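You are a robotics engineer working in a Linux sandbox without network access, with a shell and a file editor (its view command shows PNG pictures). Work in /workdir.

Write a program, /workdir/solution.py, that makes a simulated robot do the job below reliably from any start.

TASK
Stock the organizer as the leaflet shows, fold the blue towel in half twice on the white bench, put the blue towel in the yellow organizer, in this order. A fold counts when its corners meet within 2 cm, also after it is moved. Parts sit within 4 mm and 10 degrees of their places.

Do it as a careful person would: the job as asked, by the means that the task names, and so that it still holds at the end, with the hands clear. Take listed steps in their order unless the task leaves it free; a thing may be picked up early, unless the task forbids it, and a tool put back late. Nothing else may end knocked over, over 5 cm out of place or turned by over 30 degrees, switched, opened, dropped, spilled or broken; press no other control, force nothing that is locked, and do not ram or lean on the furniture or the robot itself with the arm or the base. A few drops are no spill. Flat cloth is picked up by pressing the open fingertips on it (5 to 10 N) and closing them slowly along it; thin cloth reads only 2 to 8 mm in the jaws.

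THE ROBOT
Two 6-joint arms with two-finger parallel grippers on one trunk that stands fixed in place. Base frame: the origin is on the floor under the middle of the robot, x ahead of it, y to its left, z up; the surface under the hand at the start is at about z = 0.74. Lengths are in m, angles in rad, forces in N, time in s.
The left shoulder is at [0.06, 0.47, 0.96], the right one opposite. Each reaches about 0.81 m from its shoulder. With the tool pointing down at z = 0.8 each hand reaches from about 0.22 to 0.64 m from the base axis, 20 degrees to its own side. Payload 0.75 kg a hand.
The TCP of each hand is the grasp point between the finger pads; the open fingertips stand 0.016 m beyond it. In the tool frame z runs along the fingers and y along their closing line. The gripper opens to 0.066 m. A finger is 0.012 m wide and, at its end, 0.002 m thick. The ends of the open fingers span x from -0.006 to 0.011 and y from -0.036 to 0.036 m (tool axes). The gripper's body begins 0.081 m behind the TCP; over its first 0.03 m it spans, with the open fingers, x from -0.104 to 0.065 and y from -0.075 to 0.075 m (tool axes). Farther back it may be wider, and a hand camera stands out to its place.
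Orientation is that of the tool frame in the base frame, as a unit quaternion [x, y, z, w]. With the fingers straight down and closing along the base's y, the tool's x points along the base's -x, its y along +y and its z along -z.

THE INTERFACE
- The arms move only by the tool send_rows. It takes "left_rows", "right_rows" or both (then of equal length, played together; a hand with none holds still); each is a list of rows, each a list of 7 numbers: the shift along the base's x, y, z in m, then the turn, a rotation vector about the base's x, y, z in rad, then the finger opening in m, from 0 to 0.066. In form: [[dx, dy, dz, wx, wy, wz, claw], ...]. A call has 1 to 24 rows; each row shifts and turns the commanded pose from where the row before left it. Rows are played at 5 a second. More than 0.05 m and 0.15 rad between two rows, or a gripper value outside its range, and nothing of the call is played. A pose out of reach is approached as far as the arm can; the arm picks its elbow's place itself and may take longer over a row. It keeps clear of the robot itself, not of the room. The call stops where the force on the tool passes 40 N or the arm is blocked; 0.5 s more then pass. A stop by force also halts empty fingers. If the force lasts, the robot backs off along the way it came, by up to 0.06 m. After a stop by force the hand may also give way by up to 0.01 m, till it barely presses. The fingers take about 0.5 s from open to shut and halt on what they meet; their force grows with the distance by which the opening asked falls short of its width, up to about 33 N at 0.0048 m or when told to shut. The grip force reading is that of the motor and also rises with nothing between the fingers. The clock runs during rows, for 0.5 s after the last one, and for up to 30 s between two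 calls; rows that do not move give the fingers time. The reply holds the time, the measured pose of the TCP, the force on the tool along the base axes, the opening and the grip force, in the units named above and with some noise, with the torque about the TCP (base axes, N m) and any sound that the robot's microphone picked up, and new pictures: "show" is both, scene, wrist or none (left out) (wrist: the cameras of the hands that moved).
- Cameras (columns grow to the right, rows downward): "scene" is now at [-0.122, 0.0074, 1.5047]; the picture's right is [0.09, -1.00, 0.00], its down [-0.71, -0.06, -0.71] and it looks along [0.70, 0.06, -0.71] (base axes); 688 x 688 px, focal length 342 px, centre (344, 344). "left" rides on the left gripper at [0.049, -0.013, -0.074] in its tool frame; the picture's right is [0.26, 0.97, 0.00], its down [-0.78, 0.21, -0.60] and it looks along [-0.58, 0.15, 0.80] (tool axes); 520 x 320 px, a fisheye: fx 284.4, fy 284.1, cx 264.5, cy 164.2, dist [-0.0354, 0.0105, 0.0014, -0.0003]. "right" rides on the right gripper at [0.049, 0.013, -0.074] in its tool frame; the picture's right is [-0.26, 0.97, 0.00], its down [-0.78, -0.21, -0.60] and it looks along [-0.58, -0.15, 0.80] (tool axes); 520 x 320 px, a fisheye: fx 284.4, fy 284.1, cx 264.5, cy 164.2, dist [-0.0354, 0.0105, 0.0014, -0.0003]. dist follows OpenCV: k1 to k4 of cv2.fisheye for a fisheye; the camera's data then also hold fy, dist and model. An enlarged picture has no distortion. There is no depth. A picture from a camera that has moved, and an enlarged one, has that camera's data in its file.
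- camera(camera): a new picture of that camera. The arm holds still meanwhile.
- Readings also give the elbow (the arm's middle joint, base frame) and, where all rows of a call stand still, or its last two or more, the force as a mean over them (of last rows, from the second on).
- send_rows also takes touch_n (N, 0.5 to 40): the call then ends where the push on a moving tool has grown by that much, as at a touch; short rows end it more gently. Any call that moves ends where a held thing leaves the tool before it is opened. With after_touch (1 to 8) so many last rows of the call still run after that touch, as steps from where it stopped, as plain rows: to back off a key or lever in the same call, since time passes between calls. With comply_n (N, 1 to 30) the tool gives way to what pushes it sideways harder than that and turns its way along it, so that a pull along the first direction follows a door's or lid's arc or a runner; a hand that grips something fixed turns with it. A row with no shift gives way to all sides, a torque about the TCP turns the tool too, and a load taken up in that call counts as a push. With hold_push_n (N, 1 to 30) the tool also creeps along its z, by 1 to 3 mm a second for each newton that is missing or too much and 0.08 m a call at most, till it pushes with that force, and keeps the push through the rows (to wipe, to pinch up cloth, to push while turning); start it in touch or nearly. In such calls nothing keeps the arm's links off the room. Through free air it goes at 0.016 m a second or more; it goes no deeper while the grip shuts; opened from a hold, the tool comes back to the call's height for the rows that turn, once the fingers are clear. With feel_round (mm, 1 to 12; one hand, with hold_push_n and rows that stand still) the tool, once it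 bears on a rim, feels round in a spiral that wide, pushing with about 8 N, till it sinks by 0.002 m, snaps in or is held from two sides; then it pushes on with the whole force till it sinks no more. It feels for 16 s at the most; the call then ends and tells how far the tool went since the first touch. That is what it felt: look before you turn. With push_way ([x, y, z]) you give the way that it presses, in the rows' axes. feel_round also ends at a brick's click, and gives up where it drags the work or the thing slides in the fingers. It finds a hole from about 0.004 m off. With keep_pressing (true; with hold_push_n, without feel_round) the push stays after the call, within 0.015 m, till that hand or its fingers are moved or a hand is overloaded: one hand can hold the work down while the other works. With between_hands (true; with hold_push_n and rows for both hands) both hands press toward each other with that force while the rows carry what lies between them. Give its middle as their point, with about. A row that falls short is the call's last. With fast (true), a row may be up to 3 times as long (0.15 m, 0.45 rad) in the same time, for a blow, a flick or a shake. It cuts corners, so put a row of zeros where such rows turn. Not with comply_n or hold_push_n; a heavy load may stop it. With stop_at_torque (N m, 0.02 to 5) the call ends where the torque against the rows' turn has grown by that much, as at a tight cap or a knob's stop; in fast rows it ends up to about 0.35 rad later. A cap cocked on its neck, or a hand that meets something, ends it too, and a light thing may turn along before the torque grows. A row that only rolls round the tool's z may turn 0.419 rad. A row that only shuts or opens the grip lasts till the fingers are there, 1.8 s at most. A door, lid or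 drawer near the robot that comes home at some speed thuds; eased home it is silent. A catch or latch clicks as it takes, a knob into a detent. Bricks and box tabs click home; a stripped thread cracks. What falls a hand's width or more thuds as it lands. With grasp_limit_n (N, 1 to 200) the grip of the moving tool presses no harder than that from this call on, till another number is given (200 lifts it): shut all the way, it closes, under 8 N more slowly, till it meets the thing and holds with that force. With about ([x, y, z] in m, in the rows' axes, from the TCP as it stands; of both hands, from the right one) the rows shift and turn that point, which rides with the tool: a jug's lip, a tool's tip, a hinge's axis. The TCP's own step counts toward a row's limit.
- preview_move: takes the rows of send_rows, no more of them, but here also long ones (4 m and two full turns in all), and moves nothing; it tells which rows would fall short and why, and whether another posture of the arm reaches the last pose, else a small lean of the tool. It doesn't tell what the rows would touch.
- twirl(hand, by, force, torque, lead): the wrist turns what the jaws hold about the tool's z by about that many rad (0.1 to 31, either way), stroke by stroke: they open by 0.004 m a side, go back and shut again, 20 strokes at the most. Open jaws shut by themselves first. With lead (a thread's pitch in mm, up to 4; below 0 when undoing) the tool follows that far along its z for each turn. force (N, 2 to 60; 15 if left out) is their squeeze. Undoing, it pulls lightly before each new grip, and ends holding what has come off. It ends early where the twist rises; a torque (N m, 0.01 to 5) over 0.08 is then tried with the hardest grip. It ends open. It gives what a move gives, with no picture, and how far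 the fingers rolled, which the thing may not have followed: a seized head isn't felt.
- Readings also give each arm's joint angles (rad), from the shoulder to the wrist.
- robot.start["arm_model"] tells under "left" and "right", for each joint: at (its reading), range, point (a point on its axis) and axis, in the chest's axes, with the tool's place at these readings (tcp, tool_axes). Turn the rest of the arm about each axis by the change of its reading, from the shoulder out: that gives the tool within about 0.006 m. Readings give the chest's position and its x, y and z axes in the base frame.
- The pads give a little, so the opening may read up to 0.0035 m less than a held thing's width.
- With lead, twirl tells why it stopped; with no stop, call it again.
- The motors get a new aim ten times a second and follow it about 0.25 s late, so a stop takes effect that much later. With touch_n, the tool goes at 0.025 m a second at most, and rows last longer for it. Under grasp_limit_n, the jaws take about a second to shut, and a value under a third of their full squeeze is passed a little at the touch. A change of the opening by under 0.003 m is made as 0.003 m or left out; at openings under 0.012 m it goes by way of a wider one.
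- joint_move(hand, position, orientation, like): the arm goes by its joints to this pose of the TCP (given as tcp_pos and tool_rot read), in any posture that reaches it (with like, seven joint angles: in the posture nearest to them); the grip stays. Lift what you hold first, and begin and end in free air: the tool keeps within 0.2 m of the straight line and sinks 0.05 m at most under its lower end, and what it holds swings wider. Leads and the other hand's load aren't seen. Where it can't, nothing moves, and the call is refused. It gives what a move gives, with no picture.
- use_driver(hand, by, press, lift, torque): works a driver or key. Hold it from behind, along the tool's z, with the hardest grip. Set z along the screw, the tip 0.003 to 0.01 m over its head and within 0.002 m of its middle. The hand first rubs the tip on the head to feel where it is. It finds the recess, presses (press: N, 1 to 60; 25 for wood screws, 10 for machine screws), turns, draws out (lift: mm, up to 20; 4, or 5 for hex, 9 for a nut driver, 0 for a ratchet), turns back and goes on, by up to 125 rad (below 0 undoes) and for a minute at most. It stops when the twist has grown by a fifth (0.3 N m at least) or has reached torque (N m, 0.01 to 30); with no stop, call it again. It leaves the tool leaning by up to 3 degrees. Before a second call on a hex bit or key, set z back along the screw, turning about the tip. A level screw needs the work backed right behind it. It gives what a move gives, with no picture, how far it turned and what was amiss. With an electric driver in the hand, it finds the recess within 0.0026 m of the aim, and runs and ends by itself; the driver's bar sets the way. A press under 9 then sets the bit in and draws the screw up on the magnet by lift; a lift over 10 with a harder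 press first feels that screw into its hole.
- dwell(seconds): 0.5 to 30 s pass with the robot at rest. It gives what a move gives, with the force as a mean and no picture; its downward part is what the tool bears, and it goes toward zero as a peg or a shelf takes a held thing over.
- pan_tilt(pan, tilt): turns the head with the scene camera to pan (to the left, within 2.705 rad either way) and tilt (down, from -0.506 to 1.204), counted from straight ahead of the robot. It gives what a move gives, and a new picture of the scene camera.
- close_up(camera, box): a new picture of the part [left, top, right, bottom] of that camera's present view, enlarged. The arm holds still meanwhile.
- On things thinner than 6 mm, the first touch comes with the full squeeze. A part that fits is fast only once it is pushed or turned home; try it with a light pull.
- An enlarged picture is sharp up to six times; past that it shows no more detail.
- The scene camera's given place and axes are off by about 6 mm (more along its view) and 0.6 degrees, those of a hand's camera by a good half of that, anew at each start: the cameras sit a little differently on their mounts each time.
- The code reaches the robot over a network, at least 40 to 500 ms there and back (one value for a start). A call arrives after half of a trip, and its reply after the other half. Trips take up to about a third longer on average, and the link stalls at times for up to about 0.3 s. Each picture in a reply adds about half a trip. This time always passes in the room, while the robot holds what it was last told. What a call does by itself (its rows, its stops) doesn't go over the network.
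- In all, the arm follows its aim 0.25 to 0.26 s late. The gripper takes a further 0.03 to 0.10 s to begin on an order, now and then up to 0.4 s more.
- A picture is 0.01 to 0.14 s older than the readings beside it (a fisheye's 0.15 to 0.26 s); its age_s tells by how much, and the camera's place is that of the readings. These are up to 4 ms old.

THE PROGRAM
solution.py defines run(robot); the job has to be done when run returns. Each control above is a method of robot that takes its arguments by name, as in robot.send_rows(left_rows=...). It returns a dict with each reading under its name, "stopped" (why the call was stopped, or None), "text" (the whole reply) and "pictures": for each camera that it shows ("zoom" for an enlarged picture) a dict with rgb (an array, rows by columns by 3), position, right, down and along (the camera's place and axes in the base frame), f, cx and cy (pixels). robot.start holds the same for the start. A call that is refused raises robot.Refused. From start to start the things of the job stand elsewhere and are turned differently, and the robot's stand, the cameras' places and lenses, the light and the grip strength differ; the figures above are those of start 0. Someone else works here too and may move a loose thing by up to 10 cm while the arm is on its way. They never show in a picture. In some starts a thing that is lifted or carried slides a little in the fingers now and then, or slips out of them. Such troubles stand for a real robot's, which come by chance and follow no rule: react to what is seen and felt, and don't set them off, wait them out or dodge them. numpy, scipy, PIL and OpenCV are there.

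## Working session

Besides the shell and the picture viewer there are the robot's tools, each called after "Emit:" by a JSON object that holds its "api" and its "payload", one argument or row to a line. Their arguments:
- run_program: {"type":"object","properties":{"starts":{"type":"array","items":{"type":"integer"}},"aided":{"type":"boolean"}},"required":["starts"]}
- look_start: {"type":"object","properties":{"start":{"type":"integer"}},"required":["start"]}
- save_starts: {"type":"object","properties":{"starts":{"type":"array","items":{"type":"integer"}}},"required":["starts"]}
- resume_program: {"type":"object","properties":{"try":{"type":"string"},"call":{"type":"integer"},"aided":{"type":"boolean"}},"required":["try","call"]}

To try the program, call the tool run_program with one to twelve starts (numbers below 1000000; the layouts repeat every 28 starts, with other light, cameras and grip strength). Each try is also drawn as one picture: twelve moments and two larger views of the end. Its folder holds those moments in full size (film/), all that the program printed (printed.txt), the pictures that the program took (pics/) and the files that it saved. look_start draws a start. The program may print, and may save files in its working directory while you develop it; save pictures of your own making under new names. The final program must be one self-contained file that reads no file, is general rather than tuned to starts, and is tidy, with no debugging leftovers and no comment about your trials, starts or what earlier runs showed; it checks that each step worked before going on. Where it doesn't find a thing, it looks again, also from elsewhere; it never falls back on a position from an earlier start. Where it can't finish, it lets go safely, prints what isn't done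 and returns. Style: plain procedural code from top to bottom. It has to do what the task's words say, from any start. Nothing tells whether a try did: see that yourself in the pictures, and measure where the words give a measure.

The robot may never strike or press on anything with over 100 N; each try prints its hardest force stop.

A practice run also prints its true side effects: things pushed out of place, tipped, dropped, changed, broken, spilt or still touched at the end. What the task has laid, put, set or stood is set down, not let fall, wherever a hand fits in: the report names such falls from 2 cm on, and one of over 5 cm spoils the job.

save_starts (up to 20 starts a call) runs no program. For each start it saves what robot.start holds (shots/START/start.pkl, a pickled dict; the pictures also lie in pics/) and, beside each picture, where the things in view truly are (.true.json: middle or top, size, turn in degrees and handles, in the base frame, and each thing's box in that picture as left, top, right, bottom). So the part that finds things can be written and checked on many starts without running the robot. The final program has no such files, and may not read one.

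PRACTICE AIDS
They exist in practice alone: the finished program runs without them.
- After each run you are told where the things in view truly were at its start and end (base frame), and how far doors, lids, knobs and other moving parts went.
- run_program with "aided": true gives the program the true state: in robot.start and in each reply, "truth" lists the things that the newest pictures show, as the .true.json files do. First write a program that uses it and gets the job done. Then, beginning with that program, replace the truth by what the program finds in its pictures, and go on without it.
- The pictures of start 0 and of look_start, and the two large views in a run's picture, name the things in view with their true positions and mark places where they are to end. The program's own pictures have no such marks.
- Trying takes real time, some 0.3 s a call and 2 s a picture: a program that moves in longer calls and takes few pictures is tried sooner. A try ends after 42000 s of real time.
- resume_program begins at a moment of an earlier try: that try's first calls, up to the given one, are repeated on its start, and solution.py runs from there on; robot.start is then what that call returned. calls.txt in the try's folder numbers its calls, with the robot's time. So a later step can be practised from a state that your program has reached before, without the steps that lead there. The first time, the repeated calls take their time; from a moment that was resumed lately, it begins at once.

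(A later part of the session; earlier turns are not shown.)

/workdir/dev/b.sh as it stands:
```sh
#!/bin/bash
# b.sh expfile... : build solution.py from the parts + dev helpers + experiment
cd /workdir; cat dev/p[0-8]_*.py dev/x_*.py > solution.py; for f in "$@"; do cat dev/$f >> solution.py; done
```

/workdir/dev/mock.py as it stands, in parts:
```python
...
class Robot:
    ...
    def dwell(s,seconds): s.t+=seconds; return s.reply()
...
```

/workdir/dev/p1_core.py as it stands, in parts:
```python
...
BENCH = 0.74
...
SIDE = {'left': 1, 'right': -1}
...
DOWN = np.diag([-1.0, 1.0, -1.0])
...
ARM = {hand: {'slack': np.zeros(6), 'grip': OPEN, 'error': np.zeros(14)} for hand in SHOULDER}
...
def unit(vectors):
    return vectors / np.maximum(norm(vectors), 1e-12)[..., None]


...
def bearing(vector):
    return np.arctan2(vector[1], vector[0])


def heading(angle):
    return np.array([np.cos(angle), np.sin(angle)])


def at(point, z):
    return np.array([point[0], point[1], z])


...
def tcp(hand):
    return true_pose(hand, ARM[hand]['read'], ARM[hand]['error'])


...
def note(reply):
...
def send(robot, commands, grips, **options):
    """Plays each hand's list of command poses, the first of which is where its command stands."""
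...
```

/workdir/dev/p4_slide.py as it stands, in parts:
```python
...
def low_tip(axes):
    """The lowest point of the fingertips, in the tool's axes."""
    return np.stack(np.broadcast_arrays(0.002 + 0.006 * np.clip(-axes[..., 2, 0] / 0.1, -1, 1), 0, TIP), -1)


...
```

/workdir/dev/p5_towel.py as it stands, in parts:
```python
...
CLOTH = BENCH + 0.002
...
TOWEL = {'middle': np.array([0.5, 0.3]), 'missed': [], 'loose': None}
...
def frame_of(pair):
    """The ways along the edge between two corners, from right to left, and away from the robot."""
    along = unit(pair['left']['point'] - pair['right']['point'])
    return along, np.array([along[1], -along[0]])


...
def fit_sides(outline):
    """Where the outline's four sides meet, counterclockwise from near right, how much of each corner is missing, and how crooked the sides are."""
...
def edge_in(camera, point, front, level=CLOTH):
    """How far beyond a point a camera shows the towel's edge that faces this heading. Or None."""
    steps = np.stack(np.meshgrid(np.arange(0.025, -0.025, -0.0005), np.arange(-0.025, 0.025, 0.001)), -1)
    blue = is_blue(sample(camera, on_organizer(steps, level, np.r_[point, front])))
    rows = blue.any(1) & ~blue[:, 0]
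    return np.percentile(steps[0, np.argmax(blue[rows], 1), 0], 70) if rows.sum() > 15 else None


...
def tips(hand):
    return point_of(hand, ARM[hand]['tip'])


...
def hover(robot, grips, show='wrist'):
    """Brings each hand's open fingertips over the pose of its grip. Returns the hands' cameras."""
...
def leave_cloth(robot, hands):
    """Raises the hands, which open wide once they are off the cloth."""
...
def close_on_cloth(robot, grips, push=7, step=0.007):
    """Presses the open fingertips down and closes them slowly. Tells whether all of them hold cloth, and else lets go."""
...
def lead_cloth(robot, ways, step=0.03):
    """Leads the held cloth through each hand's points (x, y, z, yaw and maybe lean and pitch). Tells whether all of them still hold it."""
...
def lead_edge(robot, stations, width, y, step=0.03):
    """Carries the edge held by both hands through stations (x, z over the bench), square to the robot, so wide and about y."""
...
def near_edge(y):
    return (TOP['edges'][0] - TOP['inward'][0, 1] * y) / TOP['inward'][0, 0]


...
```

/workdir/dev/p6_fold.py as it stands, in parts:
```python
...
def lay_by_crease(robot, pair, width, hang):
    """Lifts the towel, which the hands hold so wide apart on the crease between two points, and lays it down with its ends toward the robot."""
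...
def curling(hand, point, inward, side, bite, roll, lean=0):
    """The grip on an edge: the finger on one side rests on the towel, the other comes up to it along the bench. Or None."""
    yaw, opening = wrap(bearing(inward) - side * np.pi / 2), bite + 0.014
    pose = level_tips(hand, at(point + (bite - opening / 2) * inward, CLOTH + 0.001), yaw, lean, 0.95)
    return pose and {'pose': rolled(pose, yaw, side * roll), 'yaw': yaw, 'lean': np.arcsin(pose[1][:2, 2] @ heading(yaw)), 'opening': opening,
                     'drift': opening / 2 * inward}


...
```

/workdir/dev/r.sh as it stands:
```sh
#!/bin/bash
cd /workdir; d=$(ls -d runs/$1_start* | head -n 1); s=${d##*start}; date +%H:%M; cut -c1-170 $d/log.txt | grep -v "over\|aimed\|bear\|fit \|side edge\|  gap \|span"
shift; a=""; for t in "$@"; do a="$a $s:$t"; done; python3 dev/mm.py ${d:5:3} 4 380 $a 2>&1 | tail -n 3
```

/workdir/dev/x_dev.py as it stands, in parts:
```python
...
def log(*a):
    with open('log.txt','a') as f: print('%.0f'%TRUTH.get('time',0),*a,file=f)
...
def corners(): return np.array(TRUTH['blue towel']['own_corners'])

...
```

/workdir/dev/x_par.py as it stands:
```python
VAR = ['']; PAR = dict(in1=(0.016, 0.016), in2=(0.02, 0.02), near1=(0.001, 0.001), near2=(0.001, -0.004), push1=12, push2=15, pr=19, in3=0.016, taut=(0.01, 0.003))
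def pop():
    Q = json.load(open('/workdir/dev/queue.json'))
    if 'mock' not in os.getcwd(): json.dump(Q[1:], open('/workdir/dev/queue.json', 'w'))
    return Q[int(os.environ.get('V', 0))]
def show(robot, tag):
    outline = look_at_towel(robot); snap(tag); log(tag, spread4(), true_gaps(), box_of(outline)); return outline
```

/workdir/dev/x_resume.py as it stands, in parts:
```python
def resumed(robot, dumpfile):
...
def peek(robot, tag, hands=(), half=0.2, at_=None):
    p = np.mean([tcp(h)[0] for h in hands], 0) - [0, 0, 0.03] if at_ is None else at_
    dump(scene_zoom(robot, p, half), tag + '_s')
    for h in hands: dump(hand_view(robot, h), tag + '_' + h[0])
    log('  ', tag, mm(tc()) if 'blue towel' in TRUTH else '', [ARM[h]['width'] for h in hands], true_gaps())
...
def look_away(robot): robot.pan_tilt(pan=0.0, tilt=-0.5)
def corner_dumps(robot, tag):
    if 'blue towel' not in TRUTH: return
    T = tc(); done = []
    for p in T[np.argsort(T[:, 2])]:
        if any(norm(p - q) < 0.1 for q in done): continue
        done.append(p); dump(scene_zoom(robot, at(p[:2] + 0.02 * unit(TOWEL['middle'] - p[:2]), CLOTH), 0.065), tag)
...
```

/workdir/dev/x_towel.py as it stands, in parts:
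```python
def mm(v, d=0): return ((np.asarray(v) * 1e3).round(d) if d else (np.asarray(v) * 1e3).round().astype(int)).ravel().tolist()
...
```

View /workdir/view/a.png

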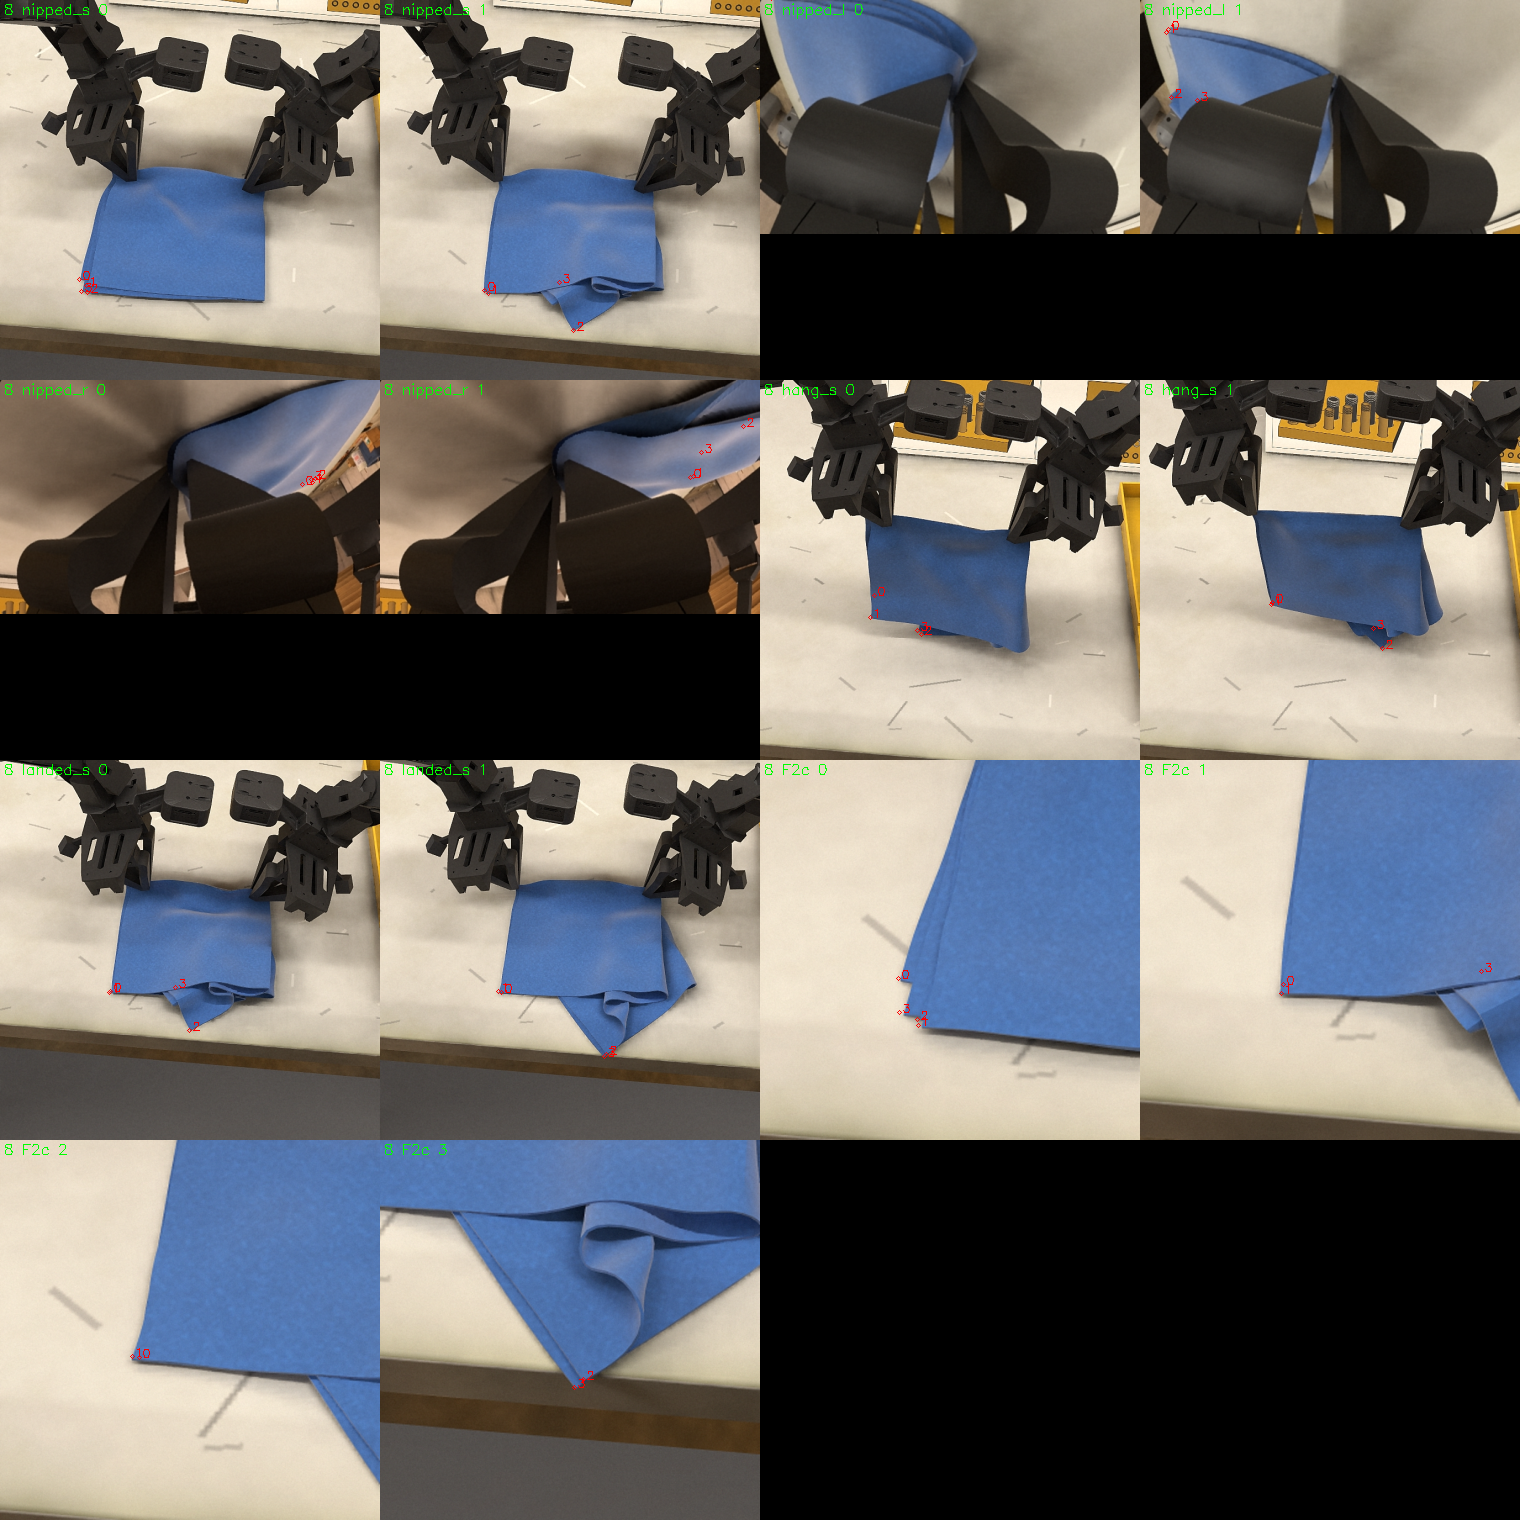

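```bash
cd /workdir/dev; cat > e51.py <<'E'
def tug(robot, corners):
    pair = {'right': {'point': corners[1]}, 'left': {'point': corners[2]}}
    along, ahead = frame_of(pair); point = corners[2] - PAR['at'] * along
    grip = lambda: {'left': curling('left', point, -ahead, -1, PAR['bite'], 0.2)}
    beyond = edge_in(hover(robot, grip())['left'], point, bearing(ahead), CLOTH + 0.005); log('   crease', beyond)
    point = point + (beyond or 0) * ahead
    if not close_on_cloth(robot, grip(), 8, 0.006): return False
    peek(robot, 'nipped', ['left']); start = tips('left')[:2]
    for way in PAR['ways']:
        lead_cloth(robot, {'left': [[*(start + x * ahead), BENCH + z, ARM['left']['yaw']] for x, z in way]}, 0.02)
        peek(robot, 'way', at_=at(start - 0.05 * ahead, 0.76))
    open_along(robot, ahead, ['left']); leave_cloth(robot, ['left']); TOWEL['middle'] = tips_end(start, ahead)
    return True
def tips_end(start, ahead): return start + (PAR['ways'][-1][-1][0] - 0.07) * ahead
def open_along(robot, way, hands=ARM):
    send(robot, {hand: [(share * at(0.012 * way, 0.004), DOWN) for share in (0, 0.2, 0.6, 1, 1)] for hand in hands},
         {hand: [0.012, 0.035, 0.05, 0.06] for hand in hands})
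def run(robot):
    PAR.update(at=0.06, bite=0.022, ways=[[(-0.015, 0.05)], [(0.06, 0.05), (0.1, 0.012)]])
    v = VAR[0] = pop(); PAR.update(eval('dict(%s)' % v)); resumed(robot, PAR['src']); log('VARIANT', v)
    for k in range(PAR.get('n', 1)):
        outline = show(robot, 'F2'); corners = fit_sides(outline)[0]
        if not tug(robot, corners): log('no grip')
    show(robot, 'F2'); corner_dumps(robot, 'F2c'); look_away(robot)
E
echo '["src=\"108_start8/top05.pkl\""]' > queue.json; ./b.sh e51.py
```

```text
(no output)
```

Emit:
{"api": "resume_program", "payload": {
  "try": "108_start8",
  "call": 144,
  "aided": true
}}

```text
start 8: the program ran to its end; ended at 315 s after 20 calls; force stops 0; side effects: none; picture: runs/110_start8/film.png
truly, at the start (base frame, m): yellow organizer middle [0.463, 0.069, 0.755], turned -90.0 degrees; brass pipe nipple middle [0.351, -0.344, 0.759], turned -5.0 degrees; brass pipe nipple middle [0.392, -0.268, 0.765], turned 15.0 degrees; brass pipe nipple middle [0.575, -0.324, 0.772], turned -14.0 degrees; brass pipe nipple middle [0.585, -0.185, 0.778], turned -59.0 degrees; brass pipe nipple middle [0.66, -0.266, 0.784], turned -92.0 degrees; brass pipe nipple middle [0.402, -0.135, 0.791], turned -70.0 degrees; black pipe nipple middle [0.542, -0.383, 0.759], turned -26.0 degrees; black pipe nipple middle [0.44, -0.207, 0.765], turned 59.0 degrees; black pipe nipple middle [0.319, -0.215, 0.772], turned -148.0 degrees; black pipe nipple middle [0.31, -0.29, 0.778], turned -125.0 degrees; black pipe nipple middle [0.387, -0.215, 0.784], turned 111.0 degrees; black pipe nipple middle [0.578, -0.233, 0.791], turned -139.0 degrees; blue towel middle [0.55, 0.379, 0.755], its own corners [[0.518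, 0.353, 0.741], [0.513, 0.286, 0.771], [0.61, 0.261, 0.741], [0.599, 0.508, 0.741]], 34% lying open; white bench top [0.595, 0.215, 0.74], turned -90.0 degrees; yellow organizer top [0.518, 0.069, 0.744], turned -90.0 degrees
truly, at the end (base frame, m): yellow organizer middle [0.474, -0.232, 0.755], turned -86.0 degrees; brass pipe nipple middle [0.358, -0.379, 0.759], turned 7.0 degrees; brass pipe nipple middle [0.406, -0.376, 0.765], turned 30.0 degrees; brass pipe nipple middle [0.569, -0.381, 0.772], turned -38.0 degrees; brass pipe nipple middle [0.66, -0.266, 0.784], turned -92.0 degrees; brass pipe nipple middle [0.426, -0.374, 0.791], turned -74.0 degrees; black pipe nipple middle [0.542, -0.383, 0.759], turned -26.0 degrees; black pipe nipple middle [0.452, -0.375, 0.765], turned 56.0 degrees; black pipe nipple middle [0.334, -0.384, 0.772], turned -142.0 degrees; black pipe nipple middle [0.3, -0.318, 0.778], turned -147.0 degrees; black pipe nipple middle [0.382, -0.38, 0.784], turned 98.0 degrees; black pipe nipple middle [0.586, -0.365, 0.791], turned 179.0 degrees; blue towel middle [0.451, 0.106, 0.744], its own corners [[0.401, 0.197, 0.741], [0.391, 0.19, 0.745], [0.385, 0.188, 0.743], [0.388, 0.194, 0.741]], 27% lying open; hose cap middle [0.31, -0.68, 0.748], turned -90.0 degrees; hose cap middle [0.4, -0.675, 0.748], turned -90.0 degrees; hose cap middle [0.275, -0.75, 0.748], turned -90.0 degrees
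```

```bash
cd /workdir; dev/r.sh 110 nipped_s way_s F2c
```

```text
00:18
287 VARIANT src="108_start8/top05.pkl"
287 TOP 0 F2 0.27 [310, 193, 741, 291, 182, 744, 294, 183, 743, 297, 190, 741]
287 F2 MAX 22 1-0[-19,-11,3] 2-0[-16,-10,2] 3-0[-13,-3,0] 1-2[-3,-1,1] 1-3[-6,-8,3] 2-3[-3,-7,2] (array([0.3677, 0.1014]), 0.17683090269565582, 0.15713584423065186, np.fl
293    crease -0.012500000000000032
296     down ([0, -1, -1], [-3, -7, 2])
298     rubbed ([419, 115, 743], 0.0081)
299     closed ('left', 0.006, 'c0[-113,76,-5]')
300    nipped [300, 192, 741, 292, 184, 746, 286, 181, 743, 287, 187, 741] [0.0039] 1-0[-8,-8,5] 2-0[-14,-11,2] 3-0[-13,-5,0] 1-2[6,3,3] 1-3[5,-3,5] 2-3[-1,-6,2]
302    way [300, 191, 741, 291, 183, 746, 285, 180, 743, 286, 187, 741] [] 1-0[-9,-8,5] 2-0[-15,-11,2] 3-0[-14,-4,0] 1-2[6,3,3] 1-3[5,-4,5] 2-3[-1,-7,2]
304    way [406, 198, 741, 396, 191, 745, 390, 189, 743, 393, 195, 741] [] 1-0[-10,-7,4] 2-0[-16,-9,2] 3-0[-13,-3,0] 1-2[6,2,2] 1-3[3,-4,4] 2-3[-3,-6,2]
312 TOP 1 F2 0.27 [405, 196, 741, 395, 189, 745, 389, 187, 743, 392, 193, 741]
312 F2 MAX 18 1-0[-10,-7,4] 2-0[-16,-9,2] 3-0[-13,-3,0] 1-2[6,2,2] 1-3[3,-4,4] 2-3[-3,-6,2] (array([0.4616, 0.1016]), 0.17357559502124786, 0.1620474010705948, np.float64(
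```

```bash
cd /workdir/dev; echo '["src=\"108_start8/top05.pkl\",at=0.075,ways=[[(-0.11,0.014)],[(-0.1,0.04),(-0.02,0.04),(0.01,0.012)]]"]' > queue.json; ./b.sh e51.py
```

```text
(no output)
```

Emit:
{"api": "resume_program", "payload": {
  "try": "108_start8",
  "call": 144,
  "aided": true
}}

```text
start 8: the program ran to its end; ended at 316 s after 20 calls; force stops 0; side effects: none; picture: runs/111_start8/film.png
truly, at the start (base frame, m): yellow organizer middle [0.463, 0.069, 0.755], turned -90.0 degrees; brass pipe nipple middle [0.351, -0.344, 0.759], turned -5.0 degrees; brass pipe nipple middle [0.392, -0.268, 0.765], turned 15.0 degrees; brass pipe nipple middle [0.575, -0.324, 0.772], turned -14.0 degrees; brass pipe nipple middle [0.585, -0.185, 0.778], turned -59.0 degrees; brass pipe nipple middle [0.66, -0.266, 0.784], turned -92.0 degrees; brass pipe nipple middle [0.402, -0.135, 0.791], turned -70.0 degrees; black pipe nipple middle [0.542, -0.383, 0.759], turned -26.0 degrees; black pipe nipple middle [0.44, -0.207, 0.765], turned 59.0 degrees; black pipe nipple middle [0.319, -0.215, 0.772], turned -148.0 degrees; black pipe nipple middle [0.31, -0.29, 0.778], turned -125.0 degrees; black pipe nipple middle [0.387, -0.215, 0.784], turned 111.0 degrees; black pipe nipple middle [0.578, -0.233, 0.791], turned -139.0 degrees; blue towel middle [0.55, 0.379, 0.755], its own corners [[0.518, 0.353, 0.741], [0.513, 0.286, 0.771], [0.61, 0.261, 0.741], [0.599, 0.508, 0.741]], 34% lying open; white bench top [0.595, 0.215, 0.74], turned -90.0 degrees; yellow organizer top [0.518, 0.069, 0.744], turned -90.0 degrees
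truly, at the end (base frame, m): yellow organizer middle [0.474, -0.232, 0.755], turned -86.0 degrees; brass pipe nipple middle [0.358, -0.379, 0.759], turned 7.0 degrees; brass pipe nipple middle [0.406, -0.376, 0.765], turned 30.0 degrees; brass pipe nipple middle [0.569, -0.381, 0.772], turned -38.0 degrees; brass pipe nipple middle [0.66, -0.266, 0.784], turned -92.0 degrees; brass pipe nipple middle [0.426, -0.374, 0.791], turned -74.0 degrees; black pipe nipple middle [0.542, -0.383, 0.759], turned -26.0 degrees; black pipe nipple middle [0.452, -0.375, 0.765], turned 56.0 degrees; black pipe nipple middle [0.334, -0.384, 0.772], turned -142.0 degrees; black pipe nipple middle [0.3, -0.318, 0.778], turned -147.0 degrees; black pipe nipple middle [0.382, -0.38, 0.784], turned 98.0 degrees; black pipe nipple middle [0.586, -0.365, 0.791], turned 179.0 degrees; blue towel middle [0.357, 0.105, 0.744], its own corners [[0.306, 0.195, 0.741], [0.29, 0.185, 0.744], [0.29, 0.184, 0.743], [0.291, 0.191, 0.741]], 27% lying open; hose cap middle [0.31, -0.68, 0.748], turned -90.0 degrees; hose cap middle [0.4, -0.675, 0.748], turned -90.0 degrees; hose cap middle [0.275, -0.75, 0.748], turned -90.0 degrees
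```

```bash
cd /workdir; dev/r.sh 111 nipped_s way_s F2c
```

```text
00:20
287 VARIANT src="108_start8/top05.pkl",at=0.075,ways=[[(-0.11,0.014)],[(-0.1,0.04),(-0.02,0.04),(0.01,0.012)]]
287 TOP 0 F2 0.27 [310, 193, 741, 291, 182, 744, 294, 183, 743, 297, 190, 741]
287 F2 MAX 22 1-0[-19,-11,3] 2-0[-16,-10,2] 3-0[-13,-3,0] 1-2[-3,-1,1] 1-3[-6,-8,3] 2-3[-3,-7,2] (array([0.3677, 0.1014]), 0.17683090269565582, 0.15713584423065186, np.fl
293    crease -0.012500000000000032
296     down ([-1, 0, -1], [0, 1, -2])
298     rubbed ([420, 102, 742], 0.0075)
299     closed ('left', 0.0055, 'c0[-108,90,-2]')
300    nipped [305, 195, 741, 293, 186, 745, 289, 184, 743, 291, 191, 741] [0.0055] 1-0[-12,-9,4] 2-0[-16,-11,2] 3-0[-14,-4,0] 1-2[4,2,2] 1-3[2,-5,4] 2-3[-2,-7,2]
303    way [242, 204, 701, 221, 197, 689, 227, 195, 686, 236, 200, 686] [] 0-1[21,7,12] 0-2[15,9,15] 1-2[-6,2,3] 3-2[9,5,0] 0-3[6,4,15] 1-3[-15,-3,3]
305    way [311, 196, 741, 295, 186, 744, 295, 185, 743, 296, 192, 741] [] 1-0[-16,-10,3] 2-0[-16,-11,2] 3-0[-15,-4,0] 1-2[0,1,1] 1-3[-1,-6,3] 2-3[-1,-7,2]
313 TOP 1 F2 0.27 [311, 195, 741, 295, 185, 744, 295, 184, 743, 296, 191, 741]
313 F2 MAX 19 1-0[-16,-10,3] 2-0[-16,-11,2] 3-0[-15,-4,0] 1-2[0,1,1] 1-3[-1,-6,3] 2-3[-1,-7,2] (array([0.3679, 0.1006]), 0.17733976244926453, 0.15867815911769867, np.floa
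```

View /workdir/view/a.png

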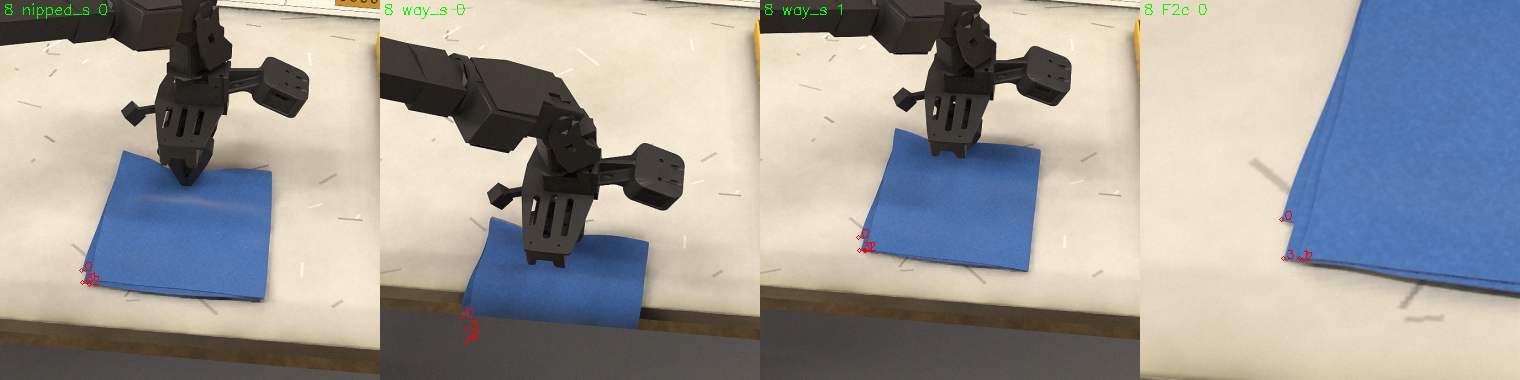

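```bash
cd /workdir/dev; grep -n " 26[3-8]\.[0-9] s" ../runs/108_start8/calls.txt; grep -n "DECK\|0\.83" p3_stock.py p4_slide.py | cut -c1-200; cat > e52.py <<'E'
def lay_over_edge(robot, hang, width, y, end):
    edge, rest = near_edge(y), hang - 0.06
    x = max(edge - 0.055, 0.215)
    for k in range(PAR['n']):
        lead_edge(robot, [(x + 0.04, hang + 0.005), (x - 0.005, hang + 0.005)], width, y)
        if PAR['pitch']:
            lead_cloth(robot, {hand: [[*tips(hand), ARM[hand]['yaw'], ARM[hand]['lean'], p]] for hand, p in zip(ARM, PAR['pitch'])})
        note(robot.dwell(seconds=0.6))
        lead_edge(robot, [(x, rest)], width, y, 0.02)
        peek(robot, 'gap', at_=np.array([x + 0.03, y, BENCH + hang / 2]), half=0.22)
        if PAR['low']:
            lead_edge(robot, [(edge + 0.02, 0.075), (edge + 0.05, 0.04), (edge + 0.06, PAR['low'])], width, y, 0.025)
            peek(robot, 'low', list(ARM))
            lead_edge(robot, [(end, PAR['low'])], width, y, 0.025)
        else:
            lead_edge(robot, [(edge + 0.25 * rest, 0.82 * rest), (edge + 0.68 * rest, 0.45 * rest + 0.01), (min(edge + rest, end - 0.04), 0.035),
                             (end - 0.025, 0.016), (end, 0.01)], width, y, 0.025)
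        log('  pitches', *[mm(tcp(h)[1][:, 2]) for h in ARM], *[mm(tips(h)) for h in ARM])
        if k + 1 < PAR['n']:
            lead_edge(robot, [(end + 0.005, 0.003)], width, y); peek(robot, 'first', list(ARM))
            lead_edge(robot, [(end - 0.03, 0.08), (end - 0.1, hang + 0.015)], width, y)
    return True
def run(robot):
    PAR.update(n=1, low=0, pitch=None, src='108_start8/top04.pkl', breadth=0.164, length=0.297)
    v = VAR[0] = pop(); PAR.update(eval('dict(%s)' % v)); resumed(robot, PAR['src']); log('VARIANT', v)
    for hand in ARM:
        axes = tcp(hand)[1]; yaw = -SIDE[hand] * np.pi / 2
        ARM[hand].update(grip=0, tip=low_tip(axes), yaw=yaw, lean=np.arcsin(axes[:2, 2] @ heading(yaw)), pitch=0, inner=0)
    along = unit((tips('left') - tips('right'))[:2]); mid = (tips('left') + tips('right'))[:2] / 2
    pair = {hand: {'point': mid + SIDE[hand] * along * PAR['breadth'] / 2} for hand in ARM}
    lay_by_crease(robot, pair, PAR['breadth'] - 0.037, PAR['length'] / 2 - 0.005)
    show(robot, 'F2'); corner_dumps(robot, 'F2c'); look_away(robot)
E
grep "TOP 4" ../runs/108_start8/log.txt | cut -c1-60; echo '["low=0.01"]' > queue.json; ./b.sh e52.py
```

```text
128:128 264.0 s send_rows
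129:129 265.4 s send_rows
130:130 265.6 s close_up
131:131 266.6 s send_rows
132:132 267.6 s send_rows
227 TOP 4 turned 0.51 [535, 171, 746, 242, 168, 742, 241, 16
```

```bash
cd /workdir; cat dev/queue.json; cat dev/e52.py; wc -l dev/p*.py
```

```text
["low=0.01"]
def lay_over_edge(robot, hang, width, y, end):
    edge, rest = near_edge(y), hang - 0.06
    x = max(edge - 0.055, 0.215)
    for k in range(PAR['n']):
        lead_edge(robot, [(x + 0.04, hang + 0.005), (x - 0.005, hang + 0.005)], width, y)
        if PAR['pitch']:
            lead_cloth(robot, {hand: [[*tips(hand), ARM[hand]['yaw'], ARM[hand]['lean'], p]] for hand, p in zip(ARM, PAR['pitch'])})
        note(robot.dwell(seconds=0.6))
        lead_edge(robot, [(x, rest)], width, y, 0.02)
        peek(robot, 'gap', at_=np.array([x + 0.03, y, BENCH + hang / 2]), half=0.22)
        if PAR['low']:
            lead_edge(robot, [(edge + 0.02, 0.075), (edge + 0.05, 0.04), (edge + 0.06, PAR['low'])], width, y, 0.025)
            peek(robot, 'low', list(ARM))
            lead_edge(robot, [(end, PAR['low'])], width, y, 0.025)
        else:
            lead_edge(robot, [(edge + 0.25 * rest, 0.82 * rest), (edge + 0.68 * rest, 0.45 * rest + 0.01), (min(edge + rest, end - 0.04), 0.035),
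                             (end - 0.025, 0.016), (end, 0.01)], width, y, 0.025)
        log('  pitches', *[mm(tcp(h)[1][:, 2]) for h in ARM], *[mm(tips(h)) for h in ARM])
        if k + 1 < PAR['n']:
            lead_edge(robot, [(end + 0.005, 0.003)], width, y); peek(robot, 'first', list(ARM))
            lead_edge(robot, [(end - 0.03, 0.08), (end - 0.1, hang + 0.015)], width, y)
    return True
def run(robot):
    PAR.update(n=1, low=0, pitch=None, src='108_start8/top04.pkl', breadth=0.164, length=0.297)
    v = VAR[0] = pop(); PAR.update(eval('dict(%s)' % v)); resumed(robot, PAR['src']); log('VARIANT', v)
    for hand in ARM:
        axes = tcp(hand)[1]; yaw = -SIDE[hand] * np.pi / 2
        ARM[hand].update(grip=0, tip=low_tip(axes), yaw=yaw, lean=np.arcsin(axes[:2, 2] @ heading(yaw)), pitch=0, inner=0)
    along = unit((tips('left') - tips('right'))[:2]); mid = (tips('left') + tips('right'))[:2] / 2
    pair = {hand: {'point': mid + SIDE[hand] * along * PAR['breadth'] / 2} for hand in ARM}
    lay_by_crease(robot, pair, PAR['breadth'] - 0.037, PAR['length'] / 2 - 0.005)
    show(robot, 'F2'); corner_dumps(robot, 'F2c'); look_away(robot)
   484 dev/p1_core.py
   372 dev/p2_see.py
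   497 dev/p3_stock.py
   133 dev/p4_slide.py
   743 dev/p5_towel.py
   319 dev/p6_fold.py
     8 dev/pm.py
  2556 total
```

Emit:
{"api": "resume_program", "payload": {
  "try": "108_start8",
  "call": 129,
  "aided": true
}}

```text
start 8: the program ran to its end; ended at 292 s after 20 calls; force stops 2, the hardest at 40 N; side effects: none; picture: runs/112_start8/film.png
truly, at the start (base frame, m): yellow organizer middle [0.463, 0.069, 0.755], turned -90.0 degrees; brass pipe nipple middle [0.351, -0.344, 0.759], turned -5.0 degrees; brass pipe nipple middle [0.392, -0.268, 0.765], turned 15.0 degrees; brass pipe nipple middle [0.575, -0.324, 0.772], turned -14.0 degrees; brass pipe nipple middle [0.585, -0.185, 0.778], turned -59.0 degrees; brass pipe nipple middle [0.66, -0.266, 0.784], turned -92.0 degrees; brass pipe nipple middle [0.402, -0.135, 0.791], turned -70.0 degrees; black pipe nipple middle [0.542, -0.383, 0.759], turned -26.0 degrees; black pipe nipple middle [0.44, -0.207, 0.765], turned 59.0 degrees; black pipe nipple middle [0.319, -0.215, 0.772], turned -148.0 degrees; black pipe nipple middle [0.31, -0.29, 0.778], turned -125.0 degrees; black pipe nipple middle [0.387, -0.215, 0.784], turned 111.0 degrees; black pipe nipple middle [0.578, -0.233, 0.791], turned -139.0 degrees; blue towel middle [0.55, 0.379, 0.755], its own corners [[0.518, 0.353, 0.741], [0.513, 0.286, 0.771], [0.61, 0.261, 0.741], [0.599, 0.508, 0.741]], 34% lying open; white bench top [0.595, 0.215, 0.74], turned -90.0 degrees; yellow organizer top [0.518, 0.069, 0.744], turned -90.0 degrees
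truly, at the end (base frame, m): yellow organizer middle [0.474, -0.232, 0.755], turned -86.0 degrees; brass pipe nipple middle [0.358, -0.379, 0.759], turned 7.0 degrees; brass pipe nipple middle [0.406, -0.376, 0.765], turned 30.0 degrees; brass pipe nipple middle [0.569, -0.381, 0.772], turned -38.0 degrees; brass pipe nipple middle [0.66, -0.266, 0.784], turned -92.0 degrees; brass pipe nipple middle [0.426, -0.374, 0.791], turned -74.0 degrees; black pipe nipple middle [0.542, -0.383, 0.759], turned -26.0 degrees; black pipe nipple middle [0.452, -0.375, 0.765], turned 56.0 degrees; black pipe nipple middle [0.334, -0.384, 0.772], turned -142.0 degrees; black pipe nipple middle [0.3, -0.318, 0.778], turned -147.0 degrees; black pipe nipple middle [0.382, -0.38, 0.784], turned 98.0 degrees; black pipe nipple middle [0.586, -0.365, 0.791], turned 179.0 degrees; blue towel middle [0.358, 0.104, 0.744], its own corners [[0.307, 0.193, 0.741], [0.288, 0.181, 0.745], [0.289, 0.182, 0.743], [0.292, 0.189, 0.741]], 27% lying open; hose cap middle [0.31, -0.68, 0.748], turned -90.0 degrees; hose cap middle [0.4, -0.675, 0.748], turned -90.0 degrees; hose cap middle [0.275, -0.75, 0.748], turned -90.0 degrees
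```

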